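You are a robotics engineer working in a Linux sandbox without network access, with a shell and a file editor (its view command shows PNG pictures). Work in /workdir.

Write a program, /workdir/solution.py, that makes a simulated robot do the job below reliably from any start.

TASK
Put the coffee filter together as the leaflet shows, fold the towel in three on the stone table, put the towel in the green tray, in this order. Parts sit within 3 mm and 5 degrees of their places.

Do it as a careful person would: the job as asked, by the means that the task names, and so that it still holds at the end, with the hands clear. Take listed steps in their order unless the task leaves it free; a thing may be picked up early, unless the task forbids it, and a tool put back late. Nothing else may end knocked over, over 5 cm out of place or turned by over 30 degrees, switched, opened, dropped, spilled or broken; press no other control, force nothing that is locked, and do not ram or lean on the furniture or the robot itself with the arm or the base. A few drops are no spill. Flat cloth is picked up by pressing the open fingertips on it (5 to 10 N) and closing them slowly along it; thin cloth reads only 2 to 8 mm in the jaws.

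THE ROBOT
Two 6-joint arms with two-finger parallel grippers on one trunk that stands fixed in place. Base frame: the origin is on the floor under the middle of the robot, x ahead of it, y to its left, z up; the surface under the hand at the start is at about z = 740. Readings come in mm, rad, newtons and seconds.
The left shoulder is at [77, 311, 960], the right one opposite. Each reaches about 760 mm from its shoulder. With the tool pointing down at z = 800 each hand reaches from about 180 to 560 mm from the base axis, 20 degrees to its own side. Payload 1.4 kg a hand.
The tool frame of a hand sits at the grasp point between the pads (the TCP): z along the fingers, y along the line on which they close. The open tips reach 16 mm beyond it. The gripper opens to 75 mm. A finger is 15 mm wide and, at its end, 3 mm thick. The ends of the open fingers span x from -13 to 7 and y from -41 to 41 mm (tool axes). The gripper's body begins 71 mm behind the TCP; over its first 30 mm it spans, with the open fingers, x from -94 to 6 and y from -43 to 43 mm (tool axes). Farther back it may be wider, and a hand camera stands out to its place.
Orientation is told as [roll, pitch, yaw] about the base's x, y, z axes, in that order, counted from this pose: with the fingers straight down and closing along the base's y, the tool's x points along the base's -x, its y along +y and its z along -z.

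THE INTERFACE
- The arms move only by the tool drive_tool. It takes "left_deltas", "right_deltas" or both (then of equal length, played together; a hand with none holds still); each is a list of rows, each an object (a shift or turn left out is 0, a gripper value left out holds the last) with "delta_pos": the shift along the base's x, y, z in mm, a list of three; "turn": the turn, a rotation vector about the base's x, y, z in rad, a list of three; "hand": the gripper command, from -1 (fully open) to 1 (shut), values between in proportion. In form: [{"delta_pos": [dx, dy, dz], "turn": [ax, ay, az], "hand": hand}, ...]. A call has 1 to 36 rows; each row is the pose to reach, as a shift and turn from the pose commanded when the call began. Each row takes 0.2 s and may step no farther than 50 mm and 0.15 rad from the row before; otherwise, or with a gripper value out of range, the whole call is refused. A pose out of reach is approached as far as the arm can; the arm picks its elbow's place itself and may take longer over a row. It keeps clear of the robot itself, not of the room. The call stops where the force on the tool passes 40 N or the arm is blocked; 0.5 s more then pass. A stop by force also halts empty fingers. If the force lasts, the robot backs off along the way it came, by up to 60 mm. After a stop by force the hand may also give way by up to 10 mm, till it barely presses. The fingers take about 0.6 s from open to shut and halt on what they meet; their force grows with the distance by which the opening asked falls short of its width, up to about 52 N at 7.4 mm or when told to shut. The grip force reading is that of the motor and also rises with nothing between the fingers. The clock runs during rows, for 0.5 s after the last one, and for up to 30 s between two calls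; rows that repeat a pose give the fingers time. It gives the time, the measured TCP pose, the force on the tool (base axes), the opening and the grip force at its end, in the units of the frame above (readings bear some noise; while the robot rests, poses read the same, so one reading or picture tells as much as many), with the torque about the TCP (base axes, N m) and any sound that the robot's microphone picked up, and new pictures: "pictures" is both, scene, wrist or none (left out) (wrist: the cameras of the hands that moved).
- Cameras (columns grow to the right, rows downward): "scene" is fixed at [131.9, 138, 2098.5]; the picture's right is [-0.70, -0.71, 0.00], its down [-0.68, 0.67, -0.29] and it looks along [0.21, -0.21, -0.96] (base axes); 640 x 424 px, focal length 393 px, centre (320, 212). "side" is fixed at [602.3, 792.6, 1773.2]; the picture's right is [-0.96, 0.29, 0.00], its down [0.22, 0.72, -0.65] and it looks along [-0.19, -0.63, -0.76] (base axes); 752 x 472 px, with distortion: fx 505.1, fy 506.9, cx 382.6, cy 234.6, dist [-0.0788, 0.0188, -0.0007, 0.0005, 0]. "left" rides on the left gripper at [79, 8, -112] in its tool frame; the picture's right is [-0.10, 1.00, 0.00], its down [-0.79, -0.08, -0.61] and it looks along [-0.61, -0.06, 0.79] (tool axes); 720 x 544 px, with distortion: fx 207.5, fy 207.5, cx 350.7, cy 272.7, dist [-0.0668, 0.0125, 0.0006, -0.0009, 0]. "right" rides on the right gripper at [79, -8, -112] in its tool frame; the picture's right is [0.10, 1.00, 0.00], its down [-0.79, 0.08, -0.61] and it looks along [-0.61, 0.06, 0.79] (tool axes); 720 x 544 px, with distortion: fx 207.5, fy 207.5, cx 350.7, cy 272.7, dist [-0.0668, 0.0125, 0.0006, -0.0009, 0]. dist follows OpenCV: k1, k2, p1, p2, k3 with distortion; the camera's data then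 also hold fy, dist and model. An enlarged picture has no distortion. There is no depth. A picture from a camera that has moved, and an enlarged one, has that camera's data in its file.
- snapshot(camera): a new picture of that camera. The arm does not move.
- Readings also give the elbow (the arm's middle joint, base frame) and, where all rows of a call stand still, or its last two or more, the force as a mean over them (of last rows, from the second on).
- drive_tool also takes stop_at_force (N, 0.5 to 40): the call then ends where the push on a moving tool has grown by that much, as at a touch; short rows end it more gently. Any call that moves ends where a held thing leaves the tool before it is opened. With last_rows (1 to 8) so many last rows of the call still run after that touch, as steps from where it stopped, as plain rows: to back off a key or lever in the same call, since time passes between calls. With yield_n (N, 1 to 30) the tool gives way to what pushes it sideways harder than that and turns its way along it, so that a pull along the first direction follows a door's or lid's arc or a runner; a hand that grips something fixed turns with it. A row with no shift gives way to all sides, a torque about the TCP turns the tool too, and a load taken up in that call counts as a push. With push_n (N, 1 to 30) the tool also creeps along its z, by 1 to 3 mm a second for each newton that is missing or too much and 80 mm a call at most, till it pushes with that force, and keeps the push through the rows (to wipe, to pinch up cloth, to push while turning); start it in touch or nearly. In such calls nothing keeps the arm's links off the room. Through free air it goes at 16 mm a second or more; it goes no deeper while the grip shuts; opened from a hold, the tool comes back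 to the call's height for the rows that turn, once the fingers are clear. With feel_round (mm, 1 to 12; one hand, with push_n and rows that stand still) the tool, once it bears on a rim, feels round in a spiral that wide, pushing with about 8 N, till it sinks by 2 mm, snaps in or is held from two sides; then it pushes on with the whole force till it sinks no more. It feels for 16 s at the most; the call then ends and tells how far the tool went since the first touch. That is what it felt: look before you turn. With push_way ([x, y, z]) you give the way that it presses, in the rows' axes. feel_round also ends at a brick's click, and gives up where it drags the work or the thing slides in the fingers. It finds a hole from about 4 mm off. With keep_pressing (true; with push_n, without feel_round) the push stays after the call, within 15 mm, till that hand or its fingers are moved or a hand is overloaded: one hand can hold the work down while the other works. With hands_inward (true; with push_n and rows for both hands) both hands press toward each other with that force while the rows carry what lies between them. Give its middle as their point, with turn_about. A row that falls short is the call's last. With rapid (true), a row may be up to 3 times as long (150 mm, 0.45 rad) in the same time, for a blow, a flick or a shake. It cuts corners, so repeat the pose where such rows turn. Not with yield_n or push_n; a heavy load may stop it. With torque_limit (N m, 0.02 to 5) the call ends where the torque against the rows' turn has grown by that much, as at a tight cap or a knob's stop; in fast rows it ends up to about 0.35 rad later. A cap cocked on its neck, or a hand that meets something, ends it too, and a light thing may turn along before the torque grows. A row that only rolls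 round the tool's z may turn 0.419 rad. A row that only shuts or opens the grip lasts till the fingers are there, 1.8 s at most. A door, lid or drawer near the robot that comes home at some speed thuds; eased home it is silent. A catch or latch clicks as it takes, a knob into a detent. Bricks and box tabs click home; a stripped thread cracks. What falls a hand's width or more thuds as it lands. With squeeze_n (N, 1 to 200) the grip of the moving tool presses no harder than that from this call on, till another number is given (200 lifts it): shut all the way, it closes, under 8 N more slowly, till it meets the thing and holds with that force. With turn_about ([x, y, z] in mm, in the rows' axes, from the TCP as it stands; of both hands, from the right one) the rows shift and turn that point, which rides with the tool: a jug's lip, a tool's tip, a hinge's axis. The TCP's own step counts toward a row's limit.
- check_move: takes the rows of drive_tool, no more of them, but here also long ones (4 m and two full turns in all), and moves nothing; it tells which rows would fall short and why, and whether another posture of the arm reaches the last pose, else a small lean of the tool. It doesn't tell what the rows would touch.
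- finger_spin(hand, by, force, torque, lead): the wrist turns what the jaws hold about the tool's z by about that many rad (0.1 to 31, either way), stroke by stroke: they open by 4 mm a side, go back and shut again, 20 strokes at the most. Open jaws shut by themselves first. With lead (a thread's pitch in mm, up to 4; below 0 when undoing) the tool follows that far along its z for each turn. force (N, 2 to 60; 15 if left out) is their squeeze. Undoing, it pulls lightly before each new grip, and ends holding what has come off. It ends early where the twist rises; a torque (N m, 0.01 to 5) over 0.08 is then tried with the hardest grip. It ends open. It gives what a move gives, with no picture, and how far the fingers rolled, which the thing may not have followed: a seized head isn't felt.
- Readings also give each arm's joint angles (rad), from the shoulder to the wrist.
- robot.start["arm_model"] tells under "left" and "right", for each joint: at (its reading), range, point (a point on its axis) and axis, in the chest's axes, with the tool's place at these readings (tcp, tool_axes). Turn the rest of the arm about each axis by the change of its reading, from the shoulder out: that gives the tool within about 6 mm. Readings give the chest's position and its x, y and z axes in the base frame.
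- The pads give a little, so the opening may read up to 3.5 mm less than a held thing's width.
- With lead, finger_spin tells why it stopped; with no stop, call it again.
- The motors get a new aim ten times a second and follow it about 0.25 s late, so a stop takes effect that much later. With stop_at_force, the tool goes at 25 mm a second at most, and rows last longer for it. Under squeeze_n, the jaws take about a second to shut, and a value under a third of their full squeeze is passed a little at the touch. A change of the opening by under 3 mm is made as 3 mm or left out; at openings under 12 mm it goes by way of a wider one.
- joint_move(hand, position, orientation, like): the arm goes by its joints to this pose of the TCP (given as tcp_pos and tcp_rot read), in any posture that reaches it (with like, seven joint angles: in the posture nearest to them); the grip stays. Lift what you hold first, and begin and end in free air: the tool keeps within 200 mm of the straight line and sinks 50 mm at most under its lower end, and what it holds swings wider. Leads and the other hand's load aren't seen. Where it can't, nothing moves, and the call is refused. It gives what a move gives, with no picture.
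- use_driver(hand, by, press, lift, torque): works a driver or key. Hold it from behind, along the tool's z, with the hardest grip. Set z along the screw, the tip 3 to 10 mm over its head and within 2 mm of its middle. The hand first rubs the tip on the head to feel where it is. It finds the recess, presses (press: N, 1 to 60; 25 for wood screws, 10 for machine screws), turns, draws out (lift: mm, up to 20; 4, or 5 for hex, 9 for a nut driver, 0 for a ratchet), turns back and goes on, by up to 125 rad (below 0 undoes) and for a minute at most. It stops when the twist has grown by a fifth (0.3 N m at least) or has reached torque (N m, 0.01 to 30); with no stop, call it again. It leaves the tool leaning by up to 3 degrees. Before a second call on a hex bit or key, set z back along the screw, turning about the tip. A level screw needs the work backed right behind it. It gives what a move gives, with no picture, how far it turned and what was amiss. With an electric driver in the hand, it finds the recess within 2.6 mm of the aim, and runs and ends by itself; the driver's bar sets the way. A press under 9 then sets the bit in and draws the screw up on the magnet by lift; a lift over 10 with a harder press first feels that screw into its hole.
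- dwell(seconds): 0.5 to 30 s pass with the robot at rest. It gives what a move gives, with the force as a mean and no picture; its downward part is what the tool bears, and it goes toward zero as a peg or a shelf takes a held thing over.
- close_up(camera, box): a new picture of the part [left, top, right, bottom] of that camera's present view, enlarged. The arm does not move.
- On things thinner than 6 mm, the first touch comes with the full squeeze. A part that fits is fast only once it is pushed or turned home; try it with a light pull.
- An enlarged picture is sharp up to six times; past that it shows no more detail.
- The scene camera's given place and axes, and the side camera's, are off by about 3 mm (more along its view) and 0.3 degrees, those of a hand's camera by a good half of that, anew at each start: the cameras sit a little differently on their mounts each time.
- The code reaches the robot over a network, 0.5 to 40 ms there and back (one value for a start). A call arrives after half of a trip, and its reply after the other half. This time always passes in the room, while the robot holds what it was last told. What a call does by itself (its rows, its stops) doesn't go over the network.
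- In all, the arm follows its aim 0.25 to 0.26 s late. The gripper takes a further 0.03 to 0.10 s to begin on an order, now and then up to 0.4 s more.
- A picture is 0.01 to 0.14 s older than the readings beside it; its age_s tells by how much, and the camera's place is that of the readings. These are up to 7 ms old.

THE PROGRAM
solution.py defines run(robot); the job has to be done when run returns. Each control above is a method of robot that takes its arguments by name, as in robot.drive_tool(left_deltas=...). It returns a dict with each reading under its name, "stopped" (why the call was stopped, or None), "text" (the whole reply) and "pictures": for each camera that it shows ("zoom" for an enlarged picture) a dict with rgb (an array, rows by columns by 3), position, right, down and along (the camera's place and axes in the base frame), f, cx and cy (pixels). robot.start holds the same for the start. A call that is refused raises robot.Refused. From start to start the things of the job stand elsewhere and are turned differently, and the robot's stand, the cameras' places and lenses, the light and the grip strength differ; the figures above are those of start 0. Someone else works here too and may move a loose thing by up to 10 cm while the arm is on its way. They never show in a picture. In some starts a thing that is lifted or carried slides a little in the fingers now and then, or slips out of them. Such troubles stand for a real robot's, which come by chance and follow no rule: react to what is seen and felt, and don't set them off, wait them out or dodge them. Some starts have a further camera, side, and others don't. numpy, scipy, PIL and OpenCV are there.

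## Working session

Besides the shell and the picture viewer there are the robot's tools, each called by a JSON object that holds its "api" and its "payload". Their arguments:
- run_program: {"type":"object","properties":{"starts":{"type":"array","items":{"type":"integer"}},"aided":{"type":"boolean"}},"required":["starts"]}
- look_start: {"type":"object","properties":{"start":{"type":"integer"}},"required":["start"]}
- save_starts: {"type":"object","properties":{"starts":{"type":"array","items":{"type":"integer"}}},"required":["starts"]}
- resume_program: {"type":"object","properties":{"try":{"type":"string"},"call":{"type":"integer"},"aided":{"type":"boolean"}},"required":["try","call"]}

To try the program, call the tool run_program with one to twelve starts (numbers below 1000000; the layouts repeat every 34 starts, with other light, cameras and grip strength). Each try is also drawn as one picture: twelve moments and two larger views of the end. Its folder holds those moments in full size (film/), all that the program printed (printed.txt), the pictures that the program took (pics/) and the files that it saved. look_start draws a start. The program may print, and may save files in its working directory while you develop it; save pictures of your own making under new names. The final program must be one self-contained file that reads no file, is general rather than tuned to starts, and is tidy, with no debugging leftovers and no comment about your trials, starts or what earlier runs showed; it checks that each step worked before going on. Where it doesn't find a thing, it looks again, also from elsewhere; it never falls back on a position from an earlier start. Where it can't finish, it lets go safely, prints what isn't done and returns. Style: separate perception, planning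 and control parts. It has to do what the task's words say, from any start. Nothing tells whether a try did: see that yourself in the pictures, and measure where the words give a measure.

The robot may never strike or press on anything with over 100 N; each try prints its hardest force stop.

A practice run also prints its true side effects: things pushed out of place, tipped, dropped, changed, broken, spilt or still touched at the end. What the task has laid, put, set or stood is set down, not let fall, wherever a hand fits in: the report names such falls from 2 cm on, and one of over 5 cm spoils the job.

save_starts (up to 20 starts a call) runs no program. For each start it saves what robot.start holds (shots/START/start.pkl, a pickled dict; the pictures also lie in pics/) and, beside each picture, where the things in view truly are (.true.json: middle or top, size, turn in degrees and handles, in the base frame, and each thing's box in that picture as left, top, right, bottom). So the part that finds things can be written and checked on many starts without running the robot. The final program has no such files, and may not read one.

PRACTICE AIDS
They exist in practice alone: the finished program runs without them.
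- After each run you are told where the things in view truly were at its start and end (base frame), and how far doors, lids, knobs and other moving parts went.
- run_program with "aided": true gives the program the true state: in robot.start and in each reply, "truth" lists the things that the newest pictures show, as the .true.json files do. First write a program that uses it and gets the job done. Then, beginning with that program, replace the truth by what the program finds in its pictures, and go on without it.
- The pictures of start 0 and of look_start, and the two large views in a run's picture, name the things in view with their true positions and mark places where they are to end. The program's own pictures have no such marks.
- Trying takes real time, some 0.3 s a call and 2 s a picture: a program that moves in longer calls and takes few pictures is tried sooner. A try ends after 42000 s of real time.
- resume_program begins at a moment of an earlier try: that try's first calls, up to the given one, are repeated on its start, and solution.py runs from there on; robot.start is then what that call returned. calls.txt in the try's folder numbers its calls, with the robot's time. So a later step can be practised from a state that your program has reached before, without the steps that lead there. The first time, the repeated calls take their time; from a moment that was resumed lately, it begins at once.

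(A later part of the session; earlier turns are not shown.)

View /workdir/dev/m.png

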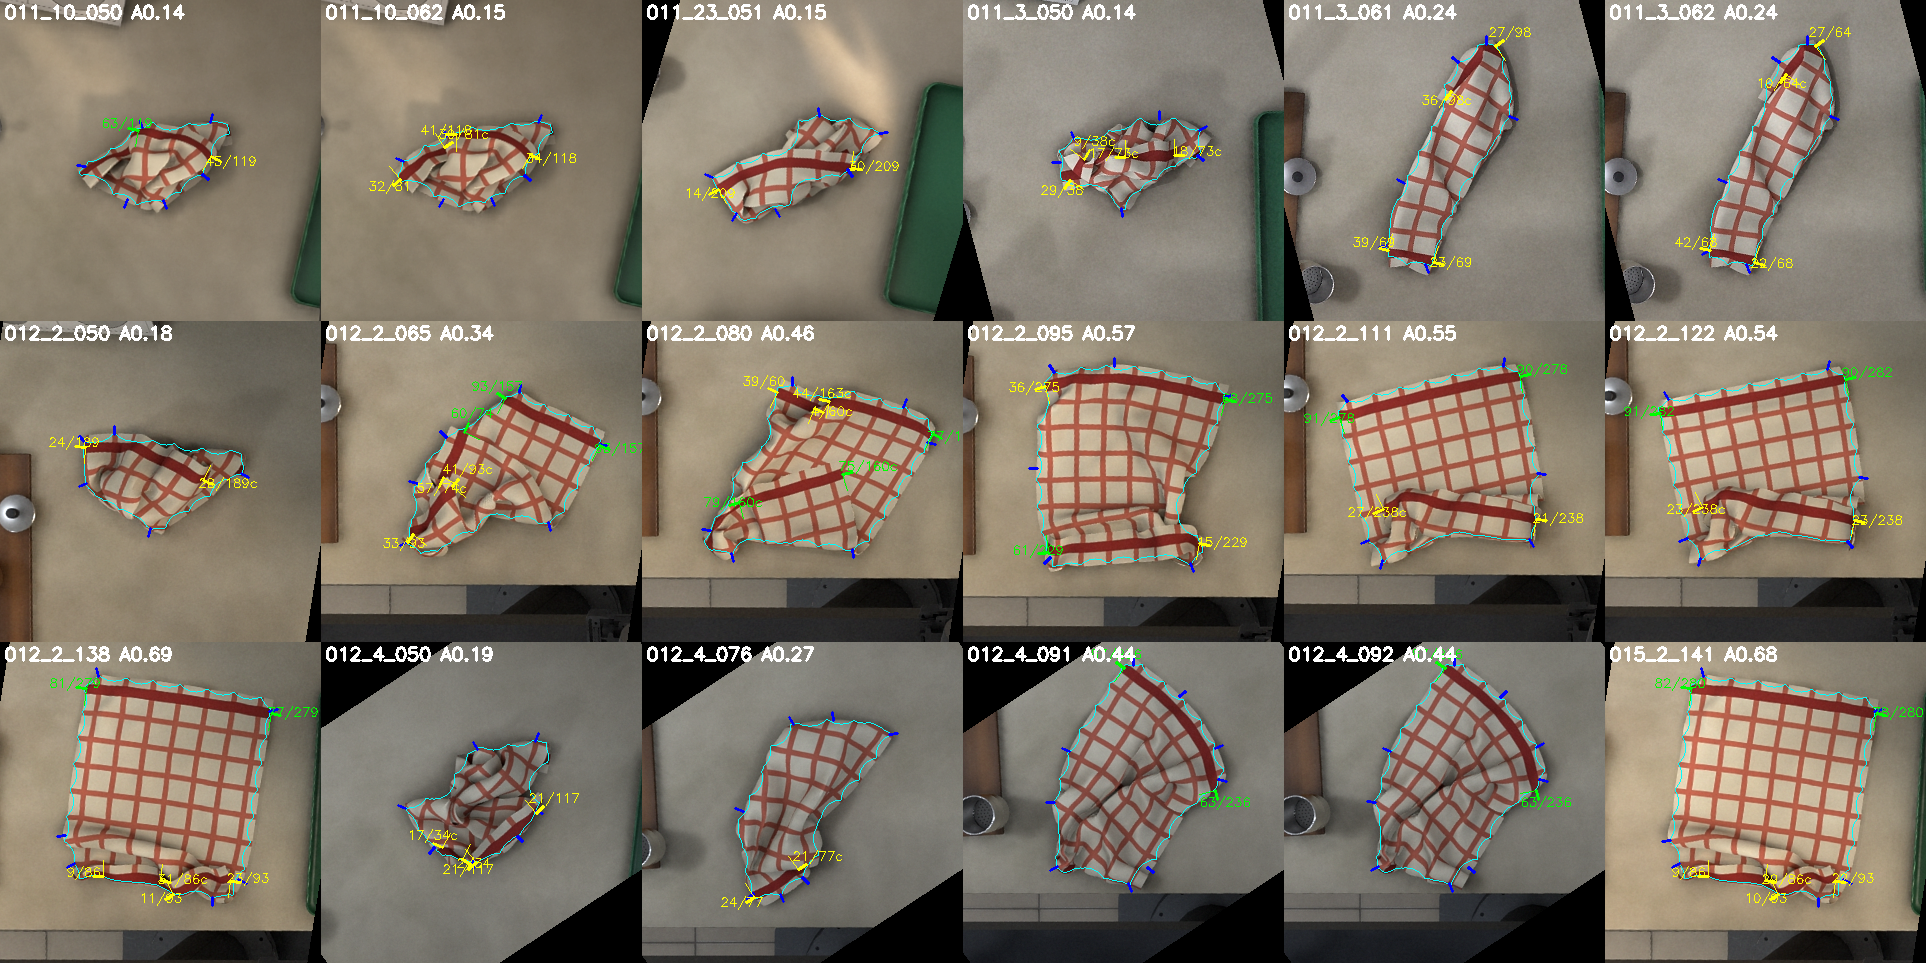

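```bash
cd /workdir && ls -la src dev notes && wc -l src/*.py
```

```text
dev:
total 157472
drwxr-xr-x  2 agent agent     4096 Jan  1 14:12 .
drwxr-xr-x 10 agent agent     4096 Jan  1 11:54 ..
-rw-r--r--  1 agent agent     1333 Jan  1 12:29 S.py
-rw-r--r--  1 agent agent     3833 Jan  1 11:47 cal0.py
-rw-r--r--  1 agent agent     2152 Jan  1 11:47 cal1.py
-rw-r--r--  1 agent agent 52777878 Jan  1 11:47 cal10.pkl
-rw-r--r--  1 agent agent     1339 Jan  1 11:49 cal2.py
-rw-r--r--  1 agent agent 52789831 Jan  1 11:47 cal23.pkl
-rw-r--r--  1 agent agent 52824201 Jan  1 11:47 cal27.pkl
-rw-r--r--  1 agent agent     2840 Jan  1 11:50 cal3.py
-rw-r--r--  1 agent agent     1133 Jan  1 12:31 calv.py
-rw-r--r--  1 agent agent     1315 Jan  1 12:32 calw.py
-rw-r--r--  1 agent agent     1060 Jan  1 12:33 calx.py
-rw-r--r--  1 agent agent     1501 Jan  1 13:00 cl0.py
-rw-r--r--  1 agent agent      968 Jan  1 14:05 cl1.py
-rw-r--r--  1 agent agent     1075 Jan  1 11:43 common.py
-rw-r--r--  1 agent agent      965 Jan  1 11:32 e1.py
-rw-r--r--  1 agent agent     1474 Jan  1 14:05 e10.py
-rw-r--r--  1 agent agent     1033 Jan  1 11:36 e2.py
-rw-r--r--  1 agent agent     1522 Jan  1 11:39 e3.py
-rw-r--r--  1 agent agent     1117 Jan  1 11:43 e4.py
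-rw-r--r--  1 agent agent     1005 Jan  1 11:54 e5.py
-rw-r--r--  1 agent agent     1493 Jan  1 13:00 e6.py
-rw-r--r--  1 agent agent     2690 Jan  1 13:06 e7.py
-rw-r--r--  1 agent agent     1247 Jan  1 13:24 e8.py
-rw-r--r--  1 agent agent      997 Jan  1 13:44 e9.py
-rw-r--r--  1 agent agent     2352 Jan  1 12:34 harness.py
-rw-r--r--  1 agent agent     2792 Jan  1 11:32 lib0.py
-rw-r--r--  1 agent agent     6679 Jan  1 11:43 lib1.py
-rw-r--r--  1 agent agent     2013 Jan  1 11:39 lib1b.py
-rw-r--r--  1 agent agent  2684827 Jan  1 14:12 m.png
-rwxr-xr-x  1 agent agent      185 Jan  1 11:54 mk.sh
-rwxr-xr-x  1 agent agent      838 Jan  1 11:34 mont.py
-rw-r--r--  1 agent agent      569 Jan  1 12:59 t1.py
-rw-r--r--  1 agent agent     2007 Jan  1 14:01 t2.py
-rw-r--r--  1 agent agent      688 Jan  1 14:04 t3.py
-rw-r--r--  1 agent agent      713 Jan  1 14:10 t4.py
-rw-r--r--  1 agent agent      539 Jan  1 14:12 t5.py
-rwxr-xr-x  1 agent agent      611 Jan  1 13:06 tops.sh
-rw-r--r--  1 agent agent      600 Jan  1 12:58 v1.py
-rw-r--r--  1 agent agent     1034 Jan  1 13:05 v2.py
-rw-r--r--  1 agent agent      843 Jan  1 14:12 vis.py

notes:
total 12
drwxr-xr-x  2 agent agent 4096 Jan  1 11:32 .
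drwxr-xr-x 10 agent agent 4096 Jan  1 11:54 ..

src:
total 68
drwxr-xr-x  2 agent agent  4096 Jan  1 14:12 .
drwxr-xr-x 10 agent agent  4096 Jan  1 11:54 ..
-rw-r--r--  1 agent agent   662 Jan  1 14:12 a_head.py
-rw-r--r--  1 agent agent 11174 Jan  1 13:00 b_geometry.py
-rw-r--r--  1 agent agent  8322 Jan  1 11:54 d_room.py
-rw-r--r--  1 agent agent  6155 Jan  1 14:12 e_towel.py
-rw-r--r--  1 agent agent 12935 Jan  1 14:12 g_control.py
-rw-r--r--  1 agent agent  3245 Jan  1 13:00 h_job.py
-rw-r--r--  1 agent agent  3240 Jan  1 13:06 k_cloth.py
   23 src/a_head.py
  256 src/b_geometry.py
  162 src/d_room.py
  119 src/e_towel.py
  255 src/g_control.py
   74 src/h_job.py
   65 src/k_cloth.py
  954 total
```

```bash
cd /workdir && cat src/a_head.py src/b_geometry.py
```

```text
"""Assemble the coffee filter, fold the towel in three and lay it in the green tray.

Lengths are in mm, angles in rad, and places in the robot's base frame.
"""
import copy
import itertools

import cv2
import numpy as np
from scipy import ndimage
from scipy.spatial.transform import Rotation

TABLE_Z = 740.0
BOARD_SIZE, BOARD_Z = (300.0, 130.0), TABLE_Z + 8
TRAY_SIZE, TRAY_RIM_Z, TRAY_FLOOR_Z = (340.0, 180.0), TABLE_Z + 22, TABLE_Z + 4
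TOWEL_LENGTH, TOWEL_WIDTH = 420.0, 280.0
FULL_OPENING, FINGERTIP = 75.0, np.array([-3.0, 0.0, 16.0])
SIDES = ("left", "right")
UP = np.array([0.0, 0.0, 1.0])


class Failure(Exception):
    """A step could not be done."""


# ======================================================================== geometry

def unit(v):
    v = np.asarray(v, float)
    return v / max(np.linalg.norm(v), 1e-12)


def norm(v):
    return float(np.linalg.norm(v))


def rotation(vector):
    return cv2.Rodrigues(np.asarray(vector, float))[0]


def rotvec(matrix):
    return Rotation.from_matrix(matrix).as_rotvec()


def attitude(roll=0.0, pitch=0.0, yaw=0.0):
    """Tool axes (columns) for angles counted from the fingers-down pose."""
    angles = np.stack(np.broadcast_arrays(roll, pitch, yaw), -1).astype(float)
    turns = Rotation.from_euler("xyz", angles.reshape(-1, 3)).as_matrix()
    return turns.reshape(angles.shape[:-1] + (3, 3)) * [-1.0, 1.0, -1.0]


def yaw_of(axes):
    return angle_of(axes[:2, 1]) - np.pi / 2


def heading(angle):
    return np.stack([np.cos(angle), np.sin(angle)], -1)


def angle_of(v):
    return np.arctan2(np.asarray(v)[..., 1], np.asarray(v)[..., 0])


def wrap(angle, period=2 * np.pi):
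    return (angle + period / 2) % period - period / 2


def left_of(v):
    return np.asarray(v)[..., 1::-1] * [-1, 1]


def at(xy, z):
    xy = np.asarray(xy, float)
    return np.stack(np.broadcast_arrays(xy[..., 0], xy[..., 1], z), -1)


def fit(errors, x, mean, spread, scale, rounds=5):
    """Robust least squares: errors far beyond scale count little; x keeps near mean within spread."""
    x, spread = np.array(x, float), np.asarray(spread, float)
    for _ in range(rounds):
        e = errors(x)
        jacobian = np.array([(errors(x + step) - e) / 1e-4 for step in 1e-4 * np.diag(spread)])
        weighted = jacobian / (scale ** 2 + e * e)
        x -= spread * np.linalg.solve(weighted @ jacobian.T + np.eye(len(x)), weighted @ e + (x - mean) / spread)
    return x


class Rect:
    """A rectangle on the table: middle, direction of the long side, length and width."""

    def __init__(self, middle, angle, length, width):
        self.middle, self.angle = np.array(middle, float), float(angle)
        self.length, self.width = float(length), float(width)
        self.along, self.across = heading(angle), left_of(heading(angle))

    def point(self, along, across):
        return self.middle + along * self.along + across * self.across

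    def local(self, xy):
        return (np.asarray(xy)[..., :2] - self.middle) @ np.c_[self.along, self.across]

    def distance(self, xy):
        """Signed distance from the outline, negative inside."""
        d = np.abs(self.local(xy)) - [self.length / 2, self.width / 2]
        return np.linalg.norm(np.maximum(d, 0), axis=-1) + np.minimum(d.max(axis=-1), 0)

    def corners(self):
        return np.array([self.point(a * self.length / 2, b * self.width / 2)
                         for a, b in ((-1, -1), (1, -1), (1, 1), (-1, 1))])


class View:
    """A picture with its camera. Pixel (0, 0) is the middle of the first pixel."""

    def __init__(self, picture):
        self.rgb = np.asarray(picture["rgb"])
        self.position = np.array(picture["position"], float)
        self.axes = Rotation.from_matrix(
            np.array([picture["right"], picture["down"], picture["along"]], float)).as_matrix()
        self.focal = np.array([picture["f"], picture.get("fy", picture["f"])], float)
        self.centre = np.array([picture["cx"], picture["cy"]], float) - 0.5
        self.dist = None if picture.get("dist") is None else np.array(picture["dist"], float)
        self.size = np.array(self.rgb.shape[1::-1])

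    def moved(self, turn, shift):
        """The same picture with the camera carried along by x -> turn x + shift."""
        other = copy.copy(self)
        other.position, other.axes = turn @ self.position + shift, self.axes @ turn.T
        return other

    def project(self, points):
        q = (np.asarray(points, float) - self.position) @ self.axes.T
        xy = q[..., :2] / np.maximum(q[..., 2:], 1e-3)
        if self.dist is not None:
            k1, k2, p1, p2, k3 = self.dist
            x, y = xy[..., 0], xy[..., 1]
            r2 = np.minimum(x * x + y * y, 9.0)
            k = 1 + r2 * (k1 + r2 * (k2 + r2 * k3))
            xy = np.stack([x * k + 2 * p1 * x * y + p2 * (r2 + 2 * x * x),
                           y * k + p1 * (r2 + 2 * y * y) + 2 * p2 * x * y], -1)
        return xy * self.focal + self.centre

    def sees(self, points, margin=0):
        u = self.project(points)
        ahead = (np.asarray(points, float) - self.position) @ self.axes[2] > 1
        return ahead & np.all((u >= margin) & (u <= self.size - 1 - margin), axis=-1)

    def rays(self, pixels):
        xy = (np.asarray(pixels, float) - self.centre) / self.focal
        if self.dist is not None:
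            xy = cv2.undistortPointsIter(xy.reshape(-1, 1, 2), np.eye(3), self.dist, None, None,
                                         (cv2.TERM_CRITERIA_COUNT, 20, 0)).reshape(xy.shape)
        d = np.concatenate([xy, np.ones_like(xy[..., :1])], -1) @ self.axes
        return d / np.linalg.norm(d, axis=-1, keepdims=True)

    def on_level(self, pixels, z):
        d = self.rays(pixels)
        return self.position + d * ((z - self.position[2]) / d[..., 2:])


def sample(image, pixels):
    """Bilinear values of an image at pixel positions given as an array of rows by columns by 2."""
    u = np.asarray(pixels, np.float32)
    return cv2.remap(image, u[..., 0], u[..., 1], cv2.INTER_LINEAR)


class Grid:
    """A map of a level patch of the room: rows run along x, columns along y."""

    def __init__(self, middle, half, step):
        self.step, self.count = step, int(2 * half / step) + 1
        self.origin = np.asarray(middle[:2], float) - half

    def world(self, cells):
        return self.origin + np.asarray(cells, float)[..., ::-1] * self.step

    def cells(self, xy):
        return ((np.asarray(xy, float)[..., :2] - self.origin) / self.step)[..., ::-1]

    def points(self):
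        return self.world(np.stack(np.meshgrid(*[np.arange(self.count)] * 2), -1))

    def pixels(self, view, z):
        points = at(self.points(), z)
        return np.where(view.sees(points)[..., None], view.project(points), -9)


class Kinematics:
    """One arm's six working joints (swing, three hinges, wrist yaw, roll), from the robot's model."""

    JOINTS = [0, 1, 3, 4, 5, 6]

    def __init__(self, model, chest_position, chest_axes):
        origin, axes = np.array(chest_position, float), np.array(chest_axes, float)
        self.zero = np.array(model["at"], float)[self.JOINTS]
        self.limits = np.array(model["range"], float)[self.JOINTS]
        self.points = np.array(model["point"], float)[self.JOINTS] @ axes + origin
        self.axes = np.array([unit(a) for a in np.array(model["axis"], float)[self.JOINTS] @ axes])
        self.tcp = np.array(model["tcp"], float) @ axes + origin
        self.tool = Rotation.from_matrix((np.array(model["tool_axes"], float) @ axes).T).as_matrix()
        self.base = self.points[0, :2]
        wrist = self.points[5] + self.axes[5] * ((self.points[4] - self.points[5]) @ self.axes[5])
        self.wrist = (wrist - self.tcp) @ self.tool
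        self.shoulder = np.array([norm(self.points[1, :2] - self.base), self.points[1, 2]])
        self.links = np.linalg.norm(np.diff(np.r_[self.points[1:4], [wrist]], axis=0), axis=1)
        self.shape_zero = self.shape(self.tcp, self.tool)
        self.straight_elbow = self.zero[2] - self.shape_zero[2]
        self.signs = np.sign([wrap(self.shape(*self.forward(self.zero + step)) - self.shape_zero)[i]
                              for i, step in enumerate(0.05 * np.eye(6))])

    def chain(self, q):
        """Tool position and axes, and a point on and the direction of each joint's axis."""
        turn, shift, points, axes = np.eye(3), np.zeros(3), [], []
        for point, axis, angle in zip(self.points, self.axes, q - self.zero):
            points.append(turn @ point + shift)
            axes.append(turn @ axis)
            step = rotation(axis * angle)
            shift, turn = turn @ (point - step @ point) + shift, turn @ step
        return turn @ self.tcp + shift, turn @ self.tool, np.array(points), np.array(axes)

    def forward(self, q):
        return self.chain(q)[:2]

    def bearing(self, xy):
        return angle_of(np.asarray(xy)[..., :2] - self.base)

    def shape(self, position, axes):
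        """The angles from link to link for tool poses, elbow up; not a number out of reach."""
        wrist = position + axes @ self.wrist
        swing = self.bearing(wrist)
        outward, fingers = at(heading(swing), 0), axes[..., 2]
        sideways = np.cross(UP, outward)
        hand = np.arctan2(np.sum(fingers * outward, -1), fingers[..., 2])
        upper, fore, last = self.links
        out = np.linalg.norm(wrist[..., :2] - self.base, axis=-1) - last * np.sin(hand) - self.shoulder[0]
        up = wrist[..., 2] - last * np.cos(hand) - self.shoulder[1]
        cosine = (out ** 2 + up ** 2 - upper ** 2 - fore ** 2) / (2 * upper * fore)
        elbow = np.arccos(np.where(abs(cosine) < 1, cosine, np.nan))
        shoulder = np.arctan2(out, up) - np.arctan2(fore * np.sin(elbow), upper + fore * np.cos(elbow))
        pivot = np.cross(sideways, fingers)
        return np.stack([swing, shoulder, elbow, hand - shoulder - elbow,
                         np.arcsin(np.clip(np.sum(fingers * sideways, -1), -1, 1)),
                         np.arctan2(np.sum(axes[..., 1] * pivot, -1), np.sum(axes[..., 0] * pivot, -1))], -1)

    def inverse(self, position, axes):
        """Joint angles for tool poses, within the joints' ranges or not."""
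        middle = self.limits.mean(axis=1)
        return middle + wrap(self.zero + self.signs * (self.shape(position, axes) - self.shape_zero) - middle)


class ArmErrors:
    """How an arm's true joint angles differ from those read: offsets, play and sag."""

    PLAY = np.radians([0.1, 0.1, 0.05, 0.12, 0.22, 0.2])
    COMPLIANCE = np.radians([0.0, 0.1, 0.05, 0.6, 0.6, 0.0]) / 100
    MEAN = np.r_[np.zeros(6), 1.0, 1.0]
    SPREAD = np.r_[np.radians([1.2, 1.2, 1.2, 3.5, 2.5, 4.0]), 0.7, 1.0]

    def __init__(self, kinematics, values=MEAN):
        self.kinematics, self.values = kinematics, np.array(values)

    def shift(self, q, lean):
        """True minus read angles; lean is the way (-1 to 1) that each motor last pulled."""
        position, axes, points, joint_axes = self.kinematics.chain(q)
        arms = position + axes @ [-35, 0, -95] - points
        moment = arms[:, 0] * joint_axes[:, 1] - arms[:, 1] * joint_axes[:, 0] - [0, 350, 220, 0, 0, 0]
        return self.values[:6] - self.values[6] * self.PLAY * lean + self.values[7] * self.COMPLIANCE * moment

    def correct(self, view, q, lean):
        """A hand camera's view, moved from where it was read to where it truly is."""
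        p0, r0 = self.kinematics.forward(q)
        p1, r1 = self.kinematics.forward(q + self.shift(q, lean))
        return view.moved(r1 @ r0.T, p1 - r1 @ r0.T @ p0)


def correct_scene(view, error):
    """The scene camera's view, shifted by error[:3] and turned by error[3:]."""
    turn = rotation(error[3:])
    return view.moved(turn, view.position + error[:3] - turn @ view.position)
```

```bash
cd /workdir && cat src/g_control.py src/h_job.py src/k_cloth.py
```

```text
# ======================================================================== control

class Arm:
    """One arm: its readings, its true pose and an estimate of the pose last commanded."""

    FRICTION = np.array([0.0015, 0.005, 0.003, 0.013, 0.011, 0.013])

    def __init__(self, side, start):
        self.side, self.sign = side, 1.0 if side == "left" else -1.0
        self.kinematics = Kinematics(start["arm_model"][side], start["chest position"], start["chest axes"])
        self.errors = ArmErrors(self.kinematics)
        self.lean, self.lead, self.unsure = np.zeros(6), np.zeros(6), True
        self.read(start)
        self.aim = self.pose

    def read(self, reply):
        self.joints = np.array(reply[self.side + "_joint angles"], float)[Kinematics.JOINTS]
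        self.read_pose = (np.array(reply[self.side + "_tcp_pos"], float), attitude(*reply[self.side + "_tcp_rot"]))
        self.opening = float(reply[self.side + "_opening"])
        self.force = np.array(reply[self.side + "_contact_force"], float)

    @property
    def pose(self):
        return self.kinematics.forward(self.joints + self.errors.shift(self.joints, self.lean))

    def reaches(self, position, axes, margin=0.08):
        """For each pose, whether all joints keep this margin to the ends of their ranges."""
        q = self.kinematics.inverse(position, axes) - self.errors.values[:6]
        low, high = self.kinematics.limits.T
        bent = q[..., 2] > self.kinematics.straight_elbow + 0.2 + 2.5 * margin
        return bent & np.all((q > low + margin) & (q < high - margin), axis=-1)

    def joints_for(self, position, axes):
        """The readings for a true pose, with the fingers leaning outward where only that reaches."""
        hinge = at(-left_of(heading(self.kinematics.bearing(position))), 0)
        choices = Rotation.from_rotvec(np.arange(0.0, 1.0, 0.02)[:, None] * hinge).as_matrix() @ axes
        good = self.reaches(position, choices, 0.0)
        if not good.any():
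            raise Failure(f"the {self.side} hand cannot reach {np.round(position).tolist()}")
        q = self.kinematics.inverse(position, choices[good.argmax()])
        return q - self.errors.shift(q, np.zeros(6))

    def least_tilt(self, point, yaw, own=np.zeros(3), margin=0.08):
        """The least outward tilt at which the tool's point own reaches each point; inf if none does."""
        tilts = np.arange(0.0, 1.55, 0.05)
        axes = attitude(0.0, -tilts, np.asarray(yaw)[..., None])
        good = self.reaches(np.asarray(point)[..., None, :] - axes @ own, axes, margin)
        return np.where(good.any(-1), tilts[good.argmax(-1)], np.inf)

    def commands(self, path, reversal):
        """Joint commands along a path, each led by the friction that the joint will meet."""
        q, lean, lead, plan = self.joints, self.lean, self.lead, []
        for position, axes, _ in path:
            goal = self.joints_for(position, axes)
            new_lean = np.clip(lean + (goal - q) / (0.001 + 0.15 * self.FRICTION), -1, 1)
            lead = lead + reversal * (new_lean - lean) * self.FRICTION
            q, lean = goal, new_lean
            plan.append((goal + lead + self.errors.values[6] * ArmErrors.PLAY * lean, lean))
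        return plan

    def arrived(self, command, lean, moved, plain):
        """Update the friction estimate after a call that ended at this command."""
        expected = lean * self.FRICTION
        surprise = command - self.joints - expected
        odd = not plain or np.any(abs(surprise) > 0.02 + self.FRICTION)
        self.lean = lean
        self.lead = expected if odd or self.unsure else expected + np.where(moved, 0.5, 1.0) * surprise
        self.unsure = odd


def line(start, position=None, axes=None, opening=None, step=40.0, count=None):
    """Waypoints (position, axes, opening) on the straight way from start."""
    position = start[0] if position is None else np.asarray(position, float)
    turn = np.zeros(3) if axes is None else rotvec(axes @ start[1].T)
    count = count or int(max(1, np.ceil(norm(position - start[0]) / step), np.ceil(norm(turn) / 0.12)))
    return [(start[0] + (position - start[0]) * i / count, rotation(turn * i / count) @ start[1], opening)
            for i in range(1, count + 1)]


def through(start, poses, step=40.0):
    """Waypoints from start through poses given as (position, axes) or (position, axes, opening)."""
    path = []
    for pose in poses:
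        path += line(path[-1] if path else start, *pose, step=step)
    return path


def stretched(path, count):
    """The same path in count waypoints."""
    poses = []
    for u in np.linspace(0, len(path) - 1, count + 1)[1:]:
        (p0, r0, _), (p1, r1, opening) = path[int(u)], path[int(np.ceil(u))]
        poses.append((p0 + (p1 - p0) * (u % 1), rotation(rotvec(r1 @ r0.T) * (u % 1)) @ r0, opening))
    return poses


class Rig:
    """The robot's arms and cameras, in true poses."""

    def __init__(self, robot):
        self.robot = robot
        self.arms = {side: Arm(side, robot.start) for side in SIDES}
        self.scene_error = np.zeros(6)
        self.lenses = {name: View(robot.start["pictures"][name]) for name in SIDES + ("scene",)}
        for side, arm in self.arms.items():
            position, axes = arm.read_pose
            self.lenses[side] = self.lenses[side].moved(axes.T, -axes.T @ position)
        self.stopped, self.cut_short, self.still = None, False, True

    def take(self, reply):
        for arm in self.arms.values():
            arm.read(reply)
        self.cut_short = bool(reply["stopped"]) or "stopped in row" in reply["text"]
        self.stopped, self.still = reply["stopped"], False

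    def rest(self):
        """Let the arms come to rest, so that a picture fits the readings."""
        if not self.still:
            self.take(self.robot.dwell(seconds=0.5))
            self.still = True

    @staticmethod
    def rows(arm, commands, openings):
        p0, r0 = arm.kinematics.forward(arm.joints + arm.lead)
        rows = []
        for command, opening in zip(commands, openings):
            position, axes = arm.kinematics.forward(command)
            rows.append({"delta_pos": (position - p0).tolist(), "turn": rotvec(axes @ r0.T).tolist()})
            if opening is not None:
                rows[-1]["hand"] = float(np.clip(1 - 2 * opening / FULL_OPENING, -1, 1))
        return rows

    def schedule(self, paths, reversal):
        """For each arm (command, lean, opening) per row, with steps that are too long divided."""
        count = max(len(path) for path in paths.values())
        plans, parts = {}, np.ones(count, int)
        for side, path in paths.items():
            arm = self.arms[side]
            path = path + path[-1:] * (count - len(path))
            plans[side] = [(arm.joints + arm.lead, arm.lean, None)] + [
                (command, lean, point[2]) for (command, lean), point in zip(arm.commands(path, reversal), path)]
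            poses = [arm.kinematics.forward(entry[0]) for entry in plans[side]]
            for i, ((p0, r0), (p1, r1)) in enumerate(zip(poses, poses[1:])):
                size = max(norm(p1 - p0) / 49, norm(rotvec(r1 @ r0.T)) / 0.147)
                parts[i] = max(parts[i], 1 if size < 1 else np.ceil(1.2 * size))
        return {side: [(a[0] + (b[0] - a[0]) * (k + 1) / n, b[1], b[2])
                       for a, b, n in zip(plan, plan[1:], parts) for k in range(n)] for side, plan in plans.items()}

    def play(self, paths, reversal=1.0, **options):
        """Move the hands along their paths together; tells whether they got to the ends."""
        plans = self.schedule(paths, reversal)
        count, whole = len(next(iter(plans.values()))), True
        size = int(np.ceil(count / np.ceil(count / 36)))
        for first in range(0, count, size):
            chunks = {side: plan[first:first + size] for side, plan in plans.items()}
            before = {side: self.arms[side].joints for side in chunks}
            rows = {side + "_deltas": self.rows(self.arms[side], [c[0] for c in chunk], [c[2] for c in chunk])
                    for side, chunk in chunks.items()}
            self.take(self.robot.drive_tool(**rows, **options))
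            for side, chunk in chunks.items():
                arm = self.arms[side]
                gaps = [norm(entry[0] - arm.joints) for entry in chunk]
                short = self.cut_short or norm(arm.kinematics.forward(chunk[-1][0])[0] - arm.read_pose[0]) > 25
                command, lean, _ = chunk[int(np.argmin(gaps))] if short else chunk[-1]
                arm.arrived(command, lean, abs(arm.joints - before[side]) > 0.003, not short)
                whole &= not short
            if not whole:
                break
        for side, path in paths.items():
            self.arms[side].aim = path[-1][:2] if whole else self.arms[side].pose
        return whole

    def move(self, side, position=None, axes=None, opening=None, step=40.0, **options):
        return self.play({side: line(self.arms[side].aim, position, axes, opening, step)}, **options)

    def move_all(self, poses, step=40.0, **options):
        """Take several hands through their poses, in step with each other from pose to pose."""
        paths = {side: [] for side in poses}
        for goals in zip(*poses.values()):
            starts = {side: paths[side][-1] if paths[side] else self.arms[side].aim for side in poses}
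            count = max(len(line(starts[side], *goal, step=step)) for side, goal in zip(poses, goals))
            for side, goal in zip(poses, goals):
                paths[side] += line(starts[side], *goal, count=count)
        return self.play(paths, **options)

    def settle(self, poses, tolerance=1.5, tries=3):
        """Work off what friction has left between the hands and their poses."""
        for _ in range(tries):
            paths = {}
            for side, (position, axes) in poses.items():
                p, r = self.arms[side].pose
                if norm(p - position) > tolerance or norm(rotvec(r @ axes.T)) > 0.012 * tolerance:
                    self.arms[side].unsure = True
                    self.arms[side].lead = self.arms[side].lean * Arm.FRICTION
                    paths[side] = line((p, r), position, axes, step=15.0)
            if not paths:
                break
            self.play(paths, reversal=0.75)

    def stand(self, openings, **options):
        """Work the fingers through these openings (None holds) with no step of the arms."""
        rows = {side + "_deltas": [{} if w is None else {"hand": float(np.clip(1 - 2 * w / FULL_OPENING, -1, 1))}
                                   for w in widths] for side, widths in openings.items()}
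        self.take(self.robot.drive_tool(**rows, **options))
        if "push_n" in options:
            for side in openings:
                arm = self.arms[side]
                arm.aim, arm.unsure = arm.pose, True

    def is_clear(self, side, poses):
        """Whether the robot itself finds this way through poses free and in reach."""
        arm = self.arms[side]
        if not all(arm.reaches(*pose[:2], 0.0) for pose in poses):
            return False
        commands = [arm.joints_for(*pose[:2]) for pose in poses]
        reply = self.robot.check_move(**{side + "_deltas": self.rows(arm, commands, [None] * len(commands))})
        return "short" not in reply["text"]

    def true_view(self, camera, view):
        if camera == "scene":
            return correct_scene(view, self.scene_error)
        arm = self.arms[camera]
        return arm.errors.correct(view, arm.joints, arm.lean)

    def lens(self, camera):
        """A camera as it now truly stands, without a new picture."""
        if camera == "scene":
            return self.true_view(camera, self.lenses[camera])
        position, axes = self.arms[camera].read_pose
        return self.true_view(camera, self.lenses[camera].moved(axes, position))

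    def raw_picture(self, camera):
        self.rest()
        return View(self.robot.snapshot(camera=camera)["pictures"][camera])

    def picture(self, camera):
        return self.true_view(camera, self.raw_picture(camera))

    def close_up(self, camera, points):
        """An enlarged picture that holds these points, as far as the camera sees them."""
        self.rest()
        lens = self.lens(camera)
        pixels = np.clip(lens.project(points), 0, lens.size)
        low, high = pixels.min(0), pixels.max(0)
        half = lens.size * np.clip(np.max((high - low) / lens.size), 1 / 6, 0.95) / 2
        middle = np.clip((low + high) / 2, half, lens.size - half)
        box = [int(round(v)) for v in np.r_[middle - half, middle + half]]
        return self.true_view(camera, View(self.robot.close_up(camera=camera, box=box)["pictures"]["zoom"]))


def around(point, radius):
    """Points that bound a ball."""
    return np.asarray(point, float) + radius * np.r_[np.eye(3), -np.eye(3)]


# ======================================================================== the job: common steps

SAFE_Z = 890.0


class Bench:
    """The rig and what is known of the table."""

    def __init__(self, rig):
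        self.rig = rig
        self.slabs = {}

    def slab(self, name):
        return Rect(self.slabs[name][:2], self.slabs[name][2], *SLABS[name][0])

    def rest_pose(self, side):
        arm = self.rig.arms[side]
        return at(arm.kinematics.base + [115, 30 * arm.sign], 1030), attitude(0.0, -0.35, 0.0)

    def way_up(self, side):
        """A pose straight above the hand, clear of all that stands on the table."""
        arm = self.rig.arms[side]
        position, axes = arm.aim
        if position[2] >= SAFE_Z:
            return position, axes
        return np.array([max(position[0], 270.0), position[1], SAFE_Z]), axes

    def park(self, sides=SIDES):
        """Draw the hands back over the platform, out of the scene camera's view of the table."""
        sides = [side for side in sides if norm(self.rig.arms[side].aim[0] - self.rest_pose(side)[0]) > 20]
        if sides:
            self.rig.move_all({side: [self.way_up(side), self.rest_pose(side)] for side in sides}, step=46.0)

    def survey_poses(self, side):
        """Varied hand poses from which the camera sees the tray and the board."""
        arm = self.rig.arms[side]
        middle = np.mean([place[:2] for place in self.slabs.values()], axis=0)
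        bearing = np.clip(arm.kinematics.bearing(middle), -0.85, 0.85)
        poses = []
        for swing, reach, z, tilt, turn in ((0.0, 290, 960, 0.05, 0.35), (-0.45, 330, 885, 0.0, -0.3),
                                            (-0.4, 420, 900, 0.0, 0.6), (-0.15, 510, 930, 0.4, 0.9),
                                            (0.1, 490, 940, 0.35, -0.1), (0.15, 400, 885, -0.1, -0.4),
                                            (0.1, 340, 900, 0.0, 0.8)):
            direction = bearing - arm.sign * swing
            position = at(arm.kinematics.base + reach * heading(direction), z)
            position[0] = max(position[0], 280.0)
            yaw = direction + arm.sign * turn
            tilt = max(tilt, arm.least_tilt(position, yaw, margin=0.15))
            if tilt < 1.0:
                poses.append((position, attitude(0.0, -tilt, yaw)))
        return poses

    def calibrate(self):
        """Find the tray and the board, and with them the errors of the arms and the scene camera."""
        rig = self.rig
        self.park()
        scene = rig.raw_picture("scene")
        self.slabs = {name: find_slab(scene, name) for name in SLABS}
        shots = []
        for side in SIDES:
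            arm = rig.arms[side]
            for pose in self.survey_poses(side):
                rig.move(side, *pose, step=46.0)
                view = rig.raw_picture(side)
                shots.append((view, side, arm.joints, arm.lean))
            self.park([side])
        errors, rig.scene_error, self.slabs, misfit = calibrate(
            {side: arm.kinematics for side, arm in rig.arms.items()}, [scene], shots, self.slabs)
        for side, arm in rig.arms.items():
            arm.errors = errors[side]
            arm.aim = arm.pose
        return misfit, scene, shots


# ======================================================================== control: cloth

class ClothHands:
    """Pinching and carrying cloth. Places are those of the fingertips."""

    def __init__(self, rig):
        self.rig = rig
        self.yaw = {}

    def tip(self, side):
        position, axes = self.rig.arms[side].pose
        return position + axes @ FINGERTIP

    def holds(self, side):
        return self.rig.arms[side].opening > 0.6

    def paths(self, ways, step, opening=None):
        """Tool paths that take the fingertips, in step with each other, through (point, yaw) goals."""
        arms = self.rig.arms
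        states = {side: [np.r_[arms[side].aim[0] + arms[side].aim[1] @ FINGERTIP, yaw_of(arms[side].aim[1])]]
                  for side in ways}
        for goals in zip(*ways.values()):
            moves = {side: np.r_[point, yaw] - states[side][-1] for side, (point, yaw) in zip(ways, goals)}
            for move in moves.values():
                move[3] = wrap(move[3])
            count = int(np.ceil(max(max(norm(move[:3]) / step, abs(move[3]) / 0.12, 0.5) for move in moves.values())))
            for side, move in moves.items():
                states[side] += [states[side][-1] + move * (i + 1) / count for i in range(count)]
        paths = {}
        for side, state in states.items():
            points, yaws = np.array(state)[1:, :3], np.array(state)[1:, 3]
            needed = np.minimum(arms[side].least_tilt(points, yaws, FINGERTIP), 1.3)
            rows = np.arange(len(needed))
            tilts = np.max(needed - 0.07 * abs(rows[:, None] - rows), axis=1)
            tilts[-1] = needed[-1]
            paths[side] = [(point - axes @ FINGERTIP, axes, opening)
                           for point, axes in zip(points, attitude(0.0, -tilts, yaws))]
        return paths

    def carry(self, ways, step=35.0, opening=None, **options):
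        return self.rig.play(self.paths(ways, step, opening), **options)

    def settle(self, sides, tolerance=2.0, tries=1):
        self.rig.settle({side: self.rig.arms[side].aim for side in sides}, tolerance, tries)

    def pinch(self, spots, width=50.0, push=7.0, squeeze=15.0, rows=7, height=750.0):
        """Press the open fingertips on the cloth at (xy, yaw) and close them along it."""
        self.carry({side: [(at(xy, 870), yaw)] for side, (xy, yaw) in spots.items()}, 45.0, width)
        self.carry({side: [(at(xy, height + 25), yaw)] for side, (xy, yaw) in spots.items()}, 35.0)
        self.carry({side: [(at(xy, height), yaw)] for side, (xy, yaw) in spots.items()}, 12.0)
        self.settle(spots)
        widths = [width] * 3 + list(np.linspace(width, 0, rows + 1)[1:])
        for _ in range(4):
            self.rig.stand({side: widths for side in spots}, push_n=push, push_way=[0, 0, -1], squeeze_n=squeeze)
            if not self.rig.cut_short:
                break
            widths = [0.0, 0.0]
        return [side for side in spots if self.holds(side)]

    def let_go(self, sides, width=40.0):
        self.rig.stand({side: [width] * 2 for side in sides})
        self.carry({side: [(self.tip(side) + rise * UP, yaw_of(self.rig.arms[side].aim[1])) for rise in (20, 110)]
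                    for side in sides})
```

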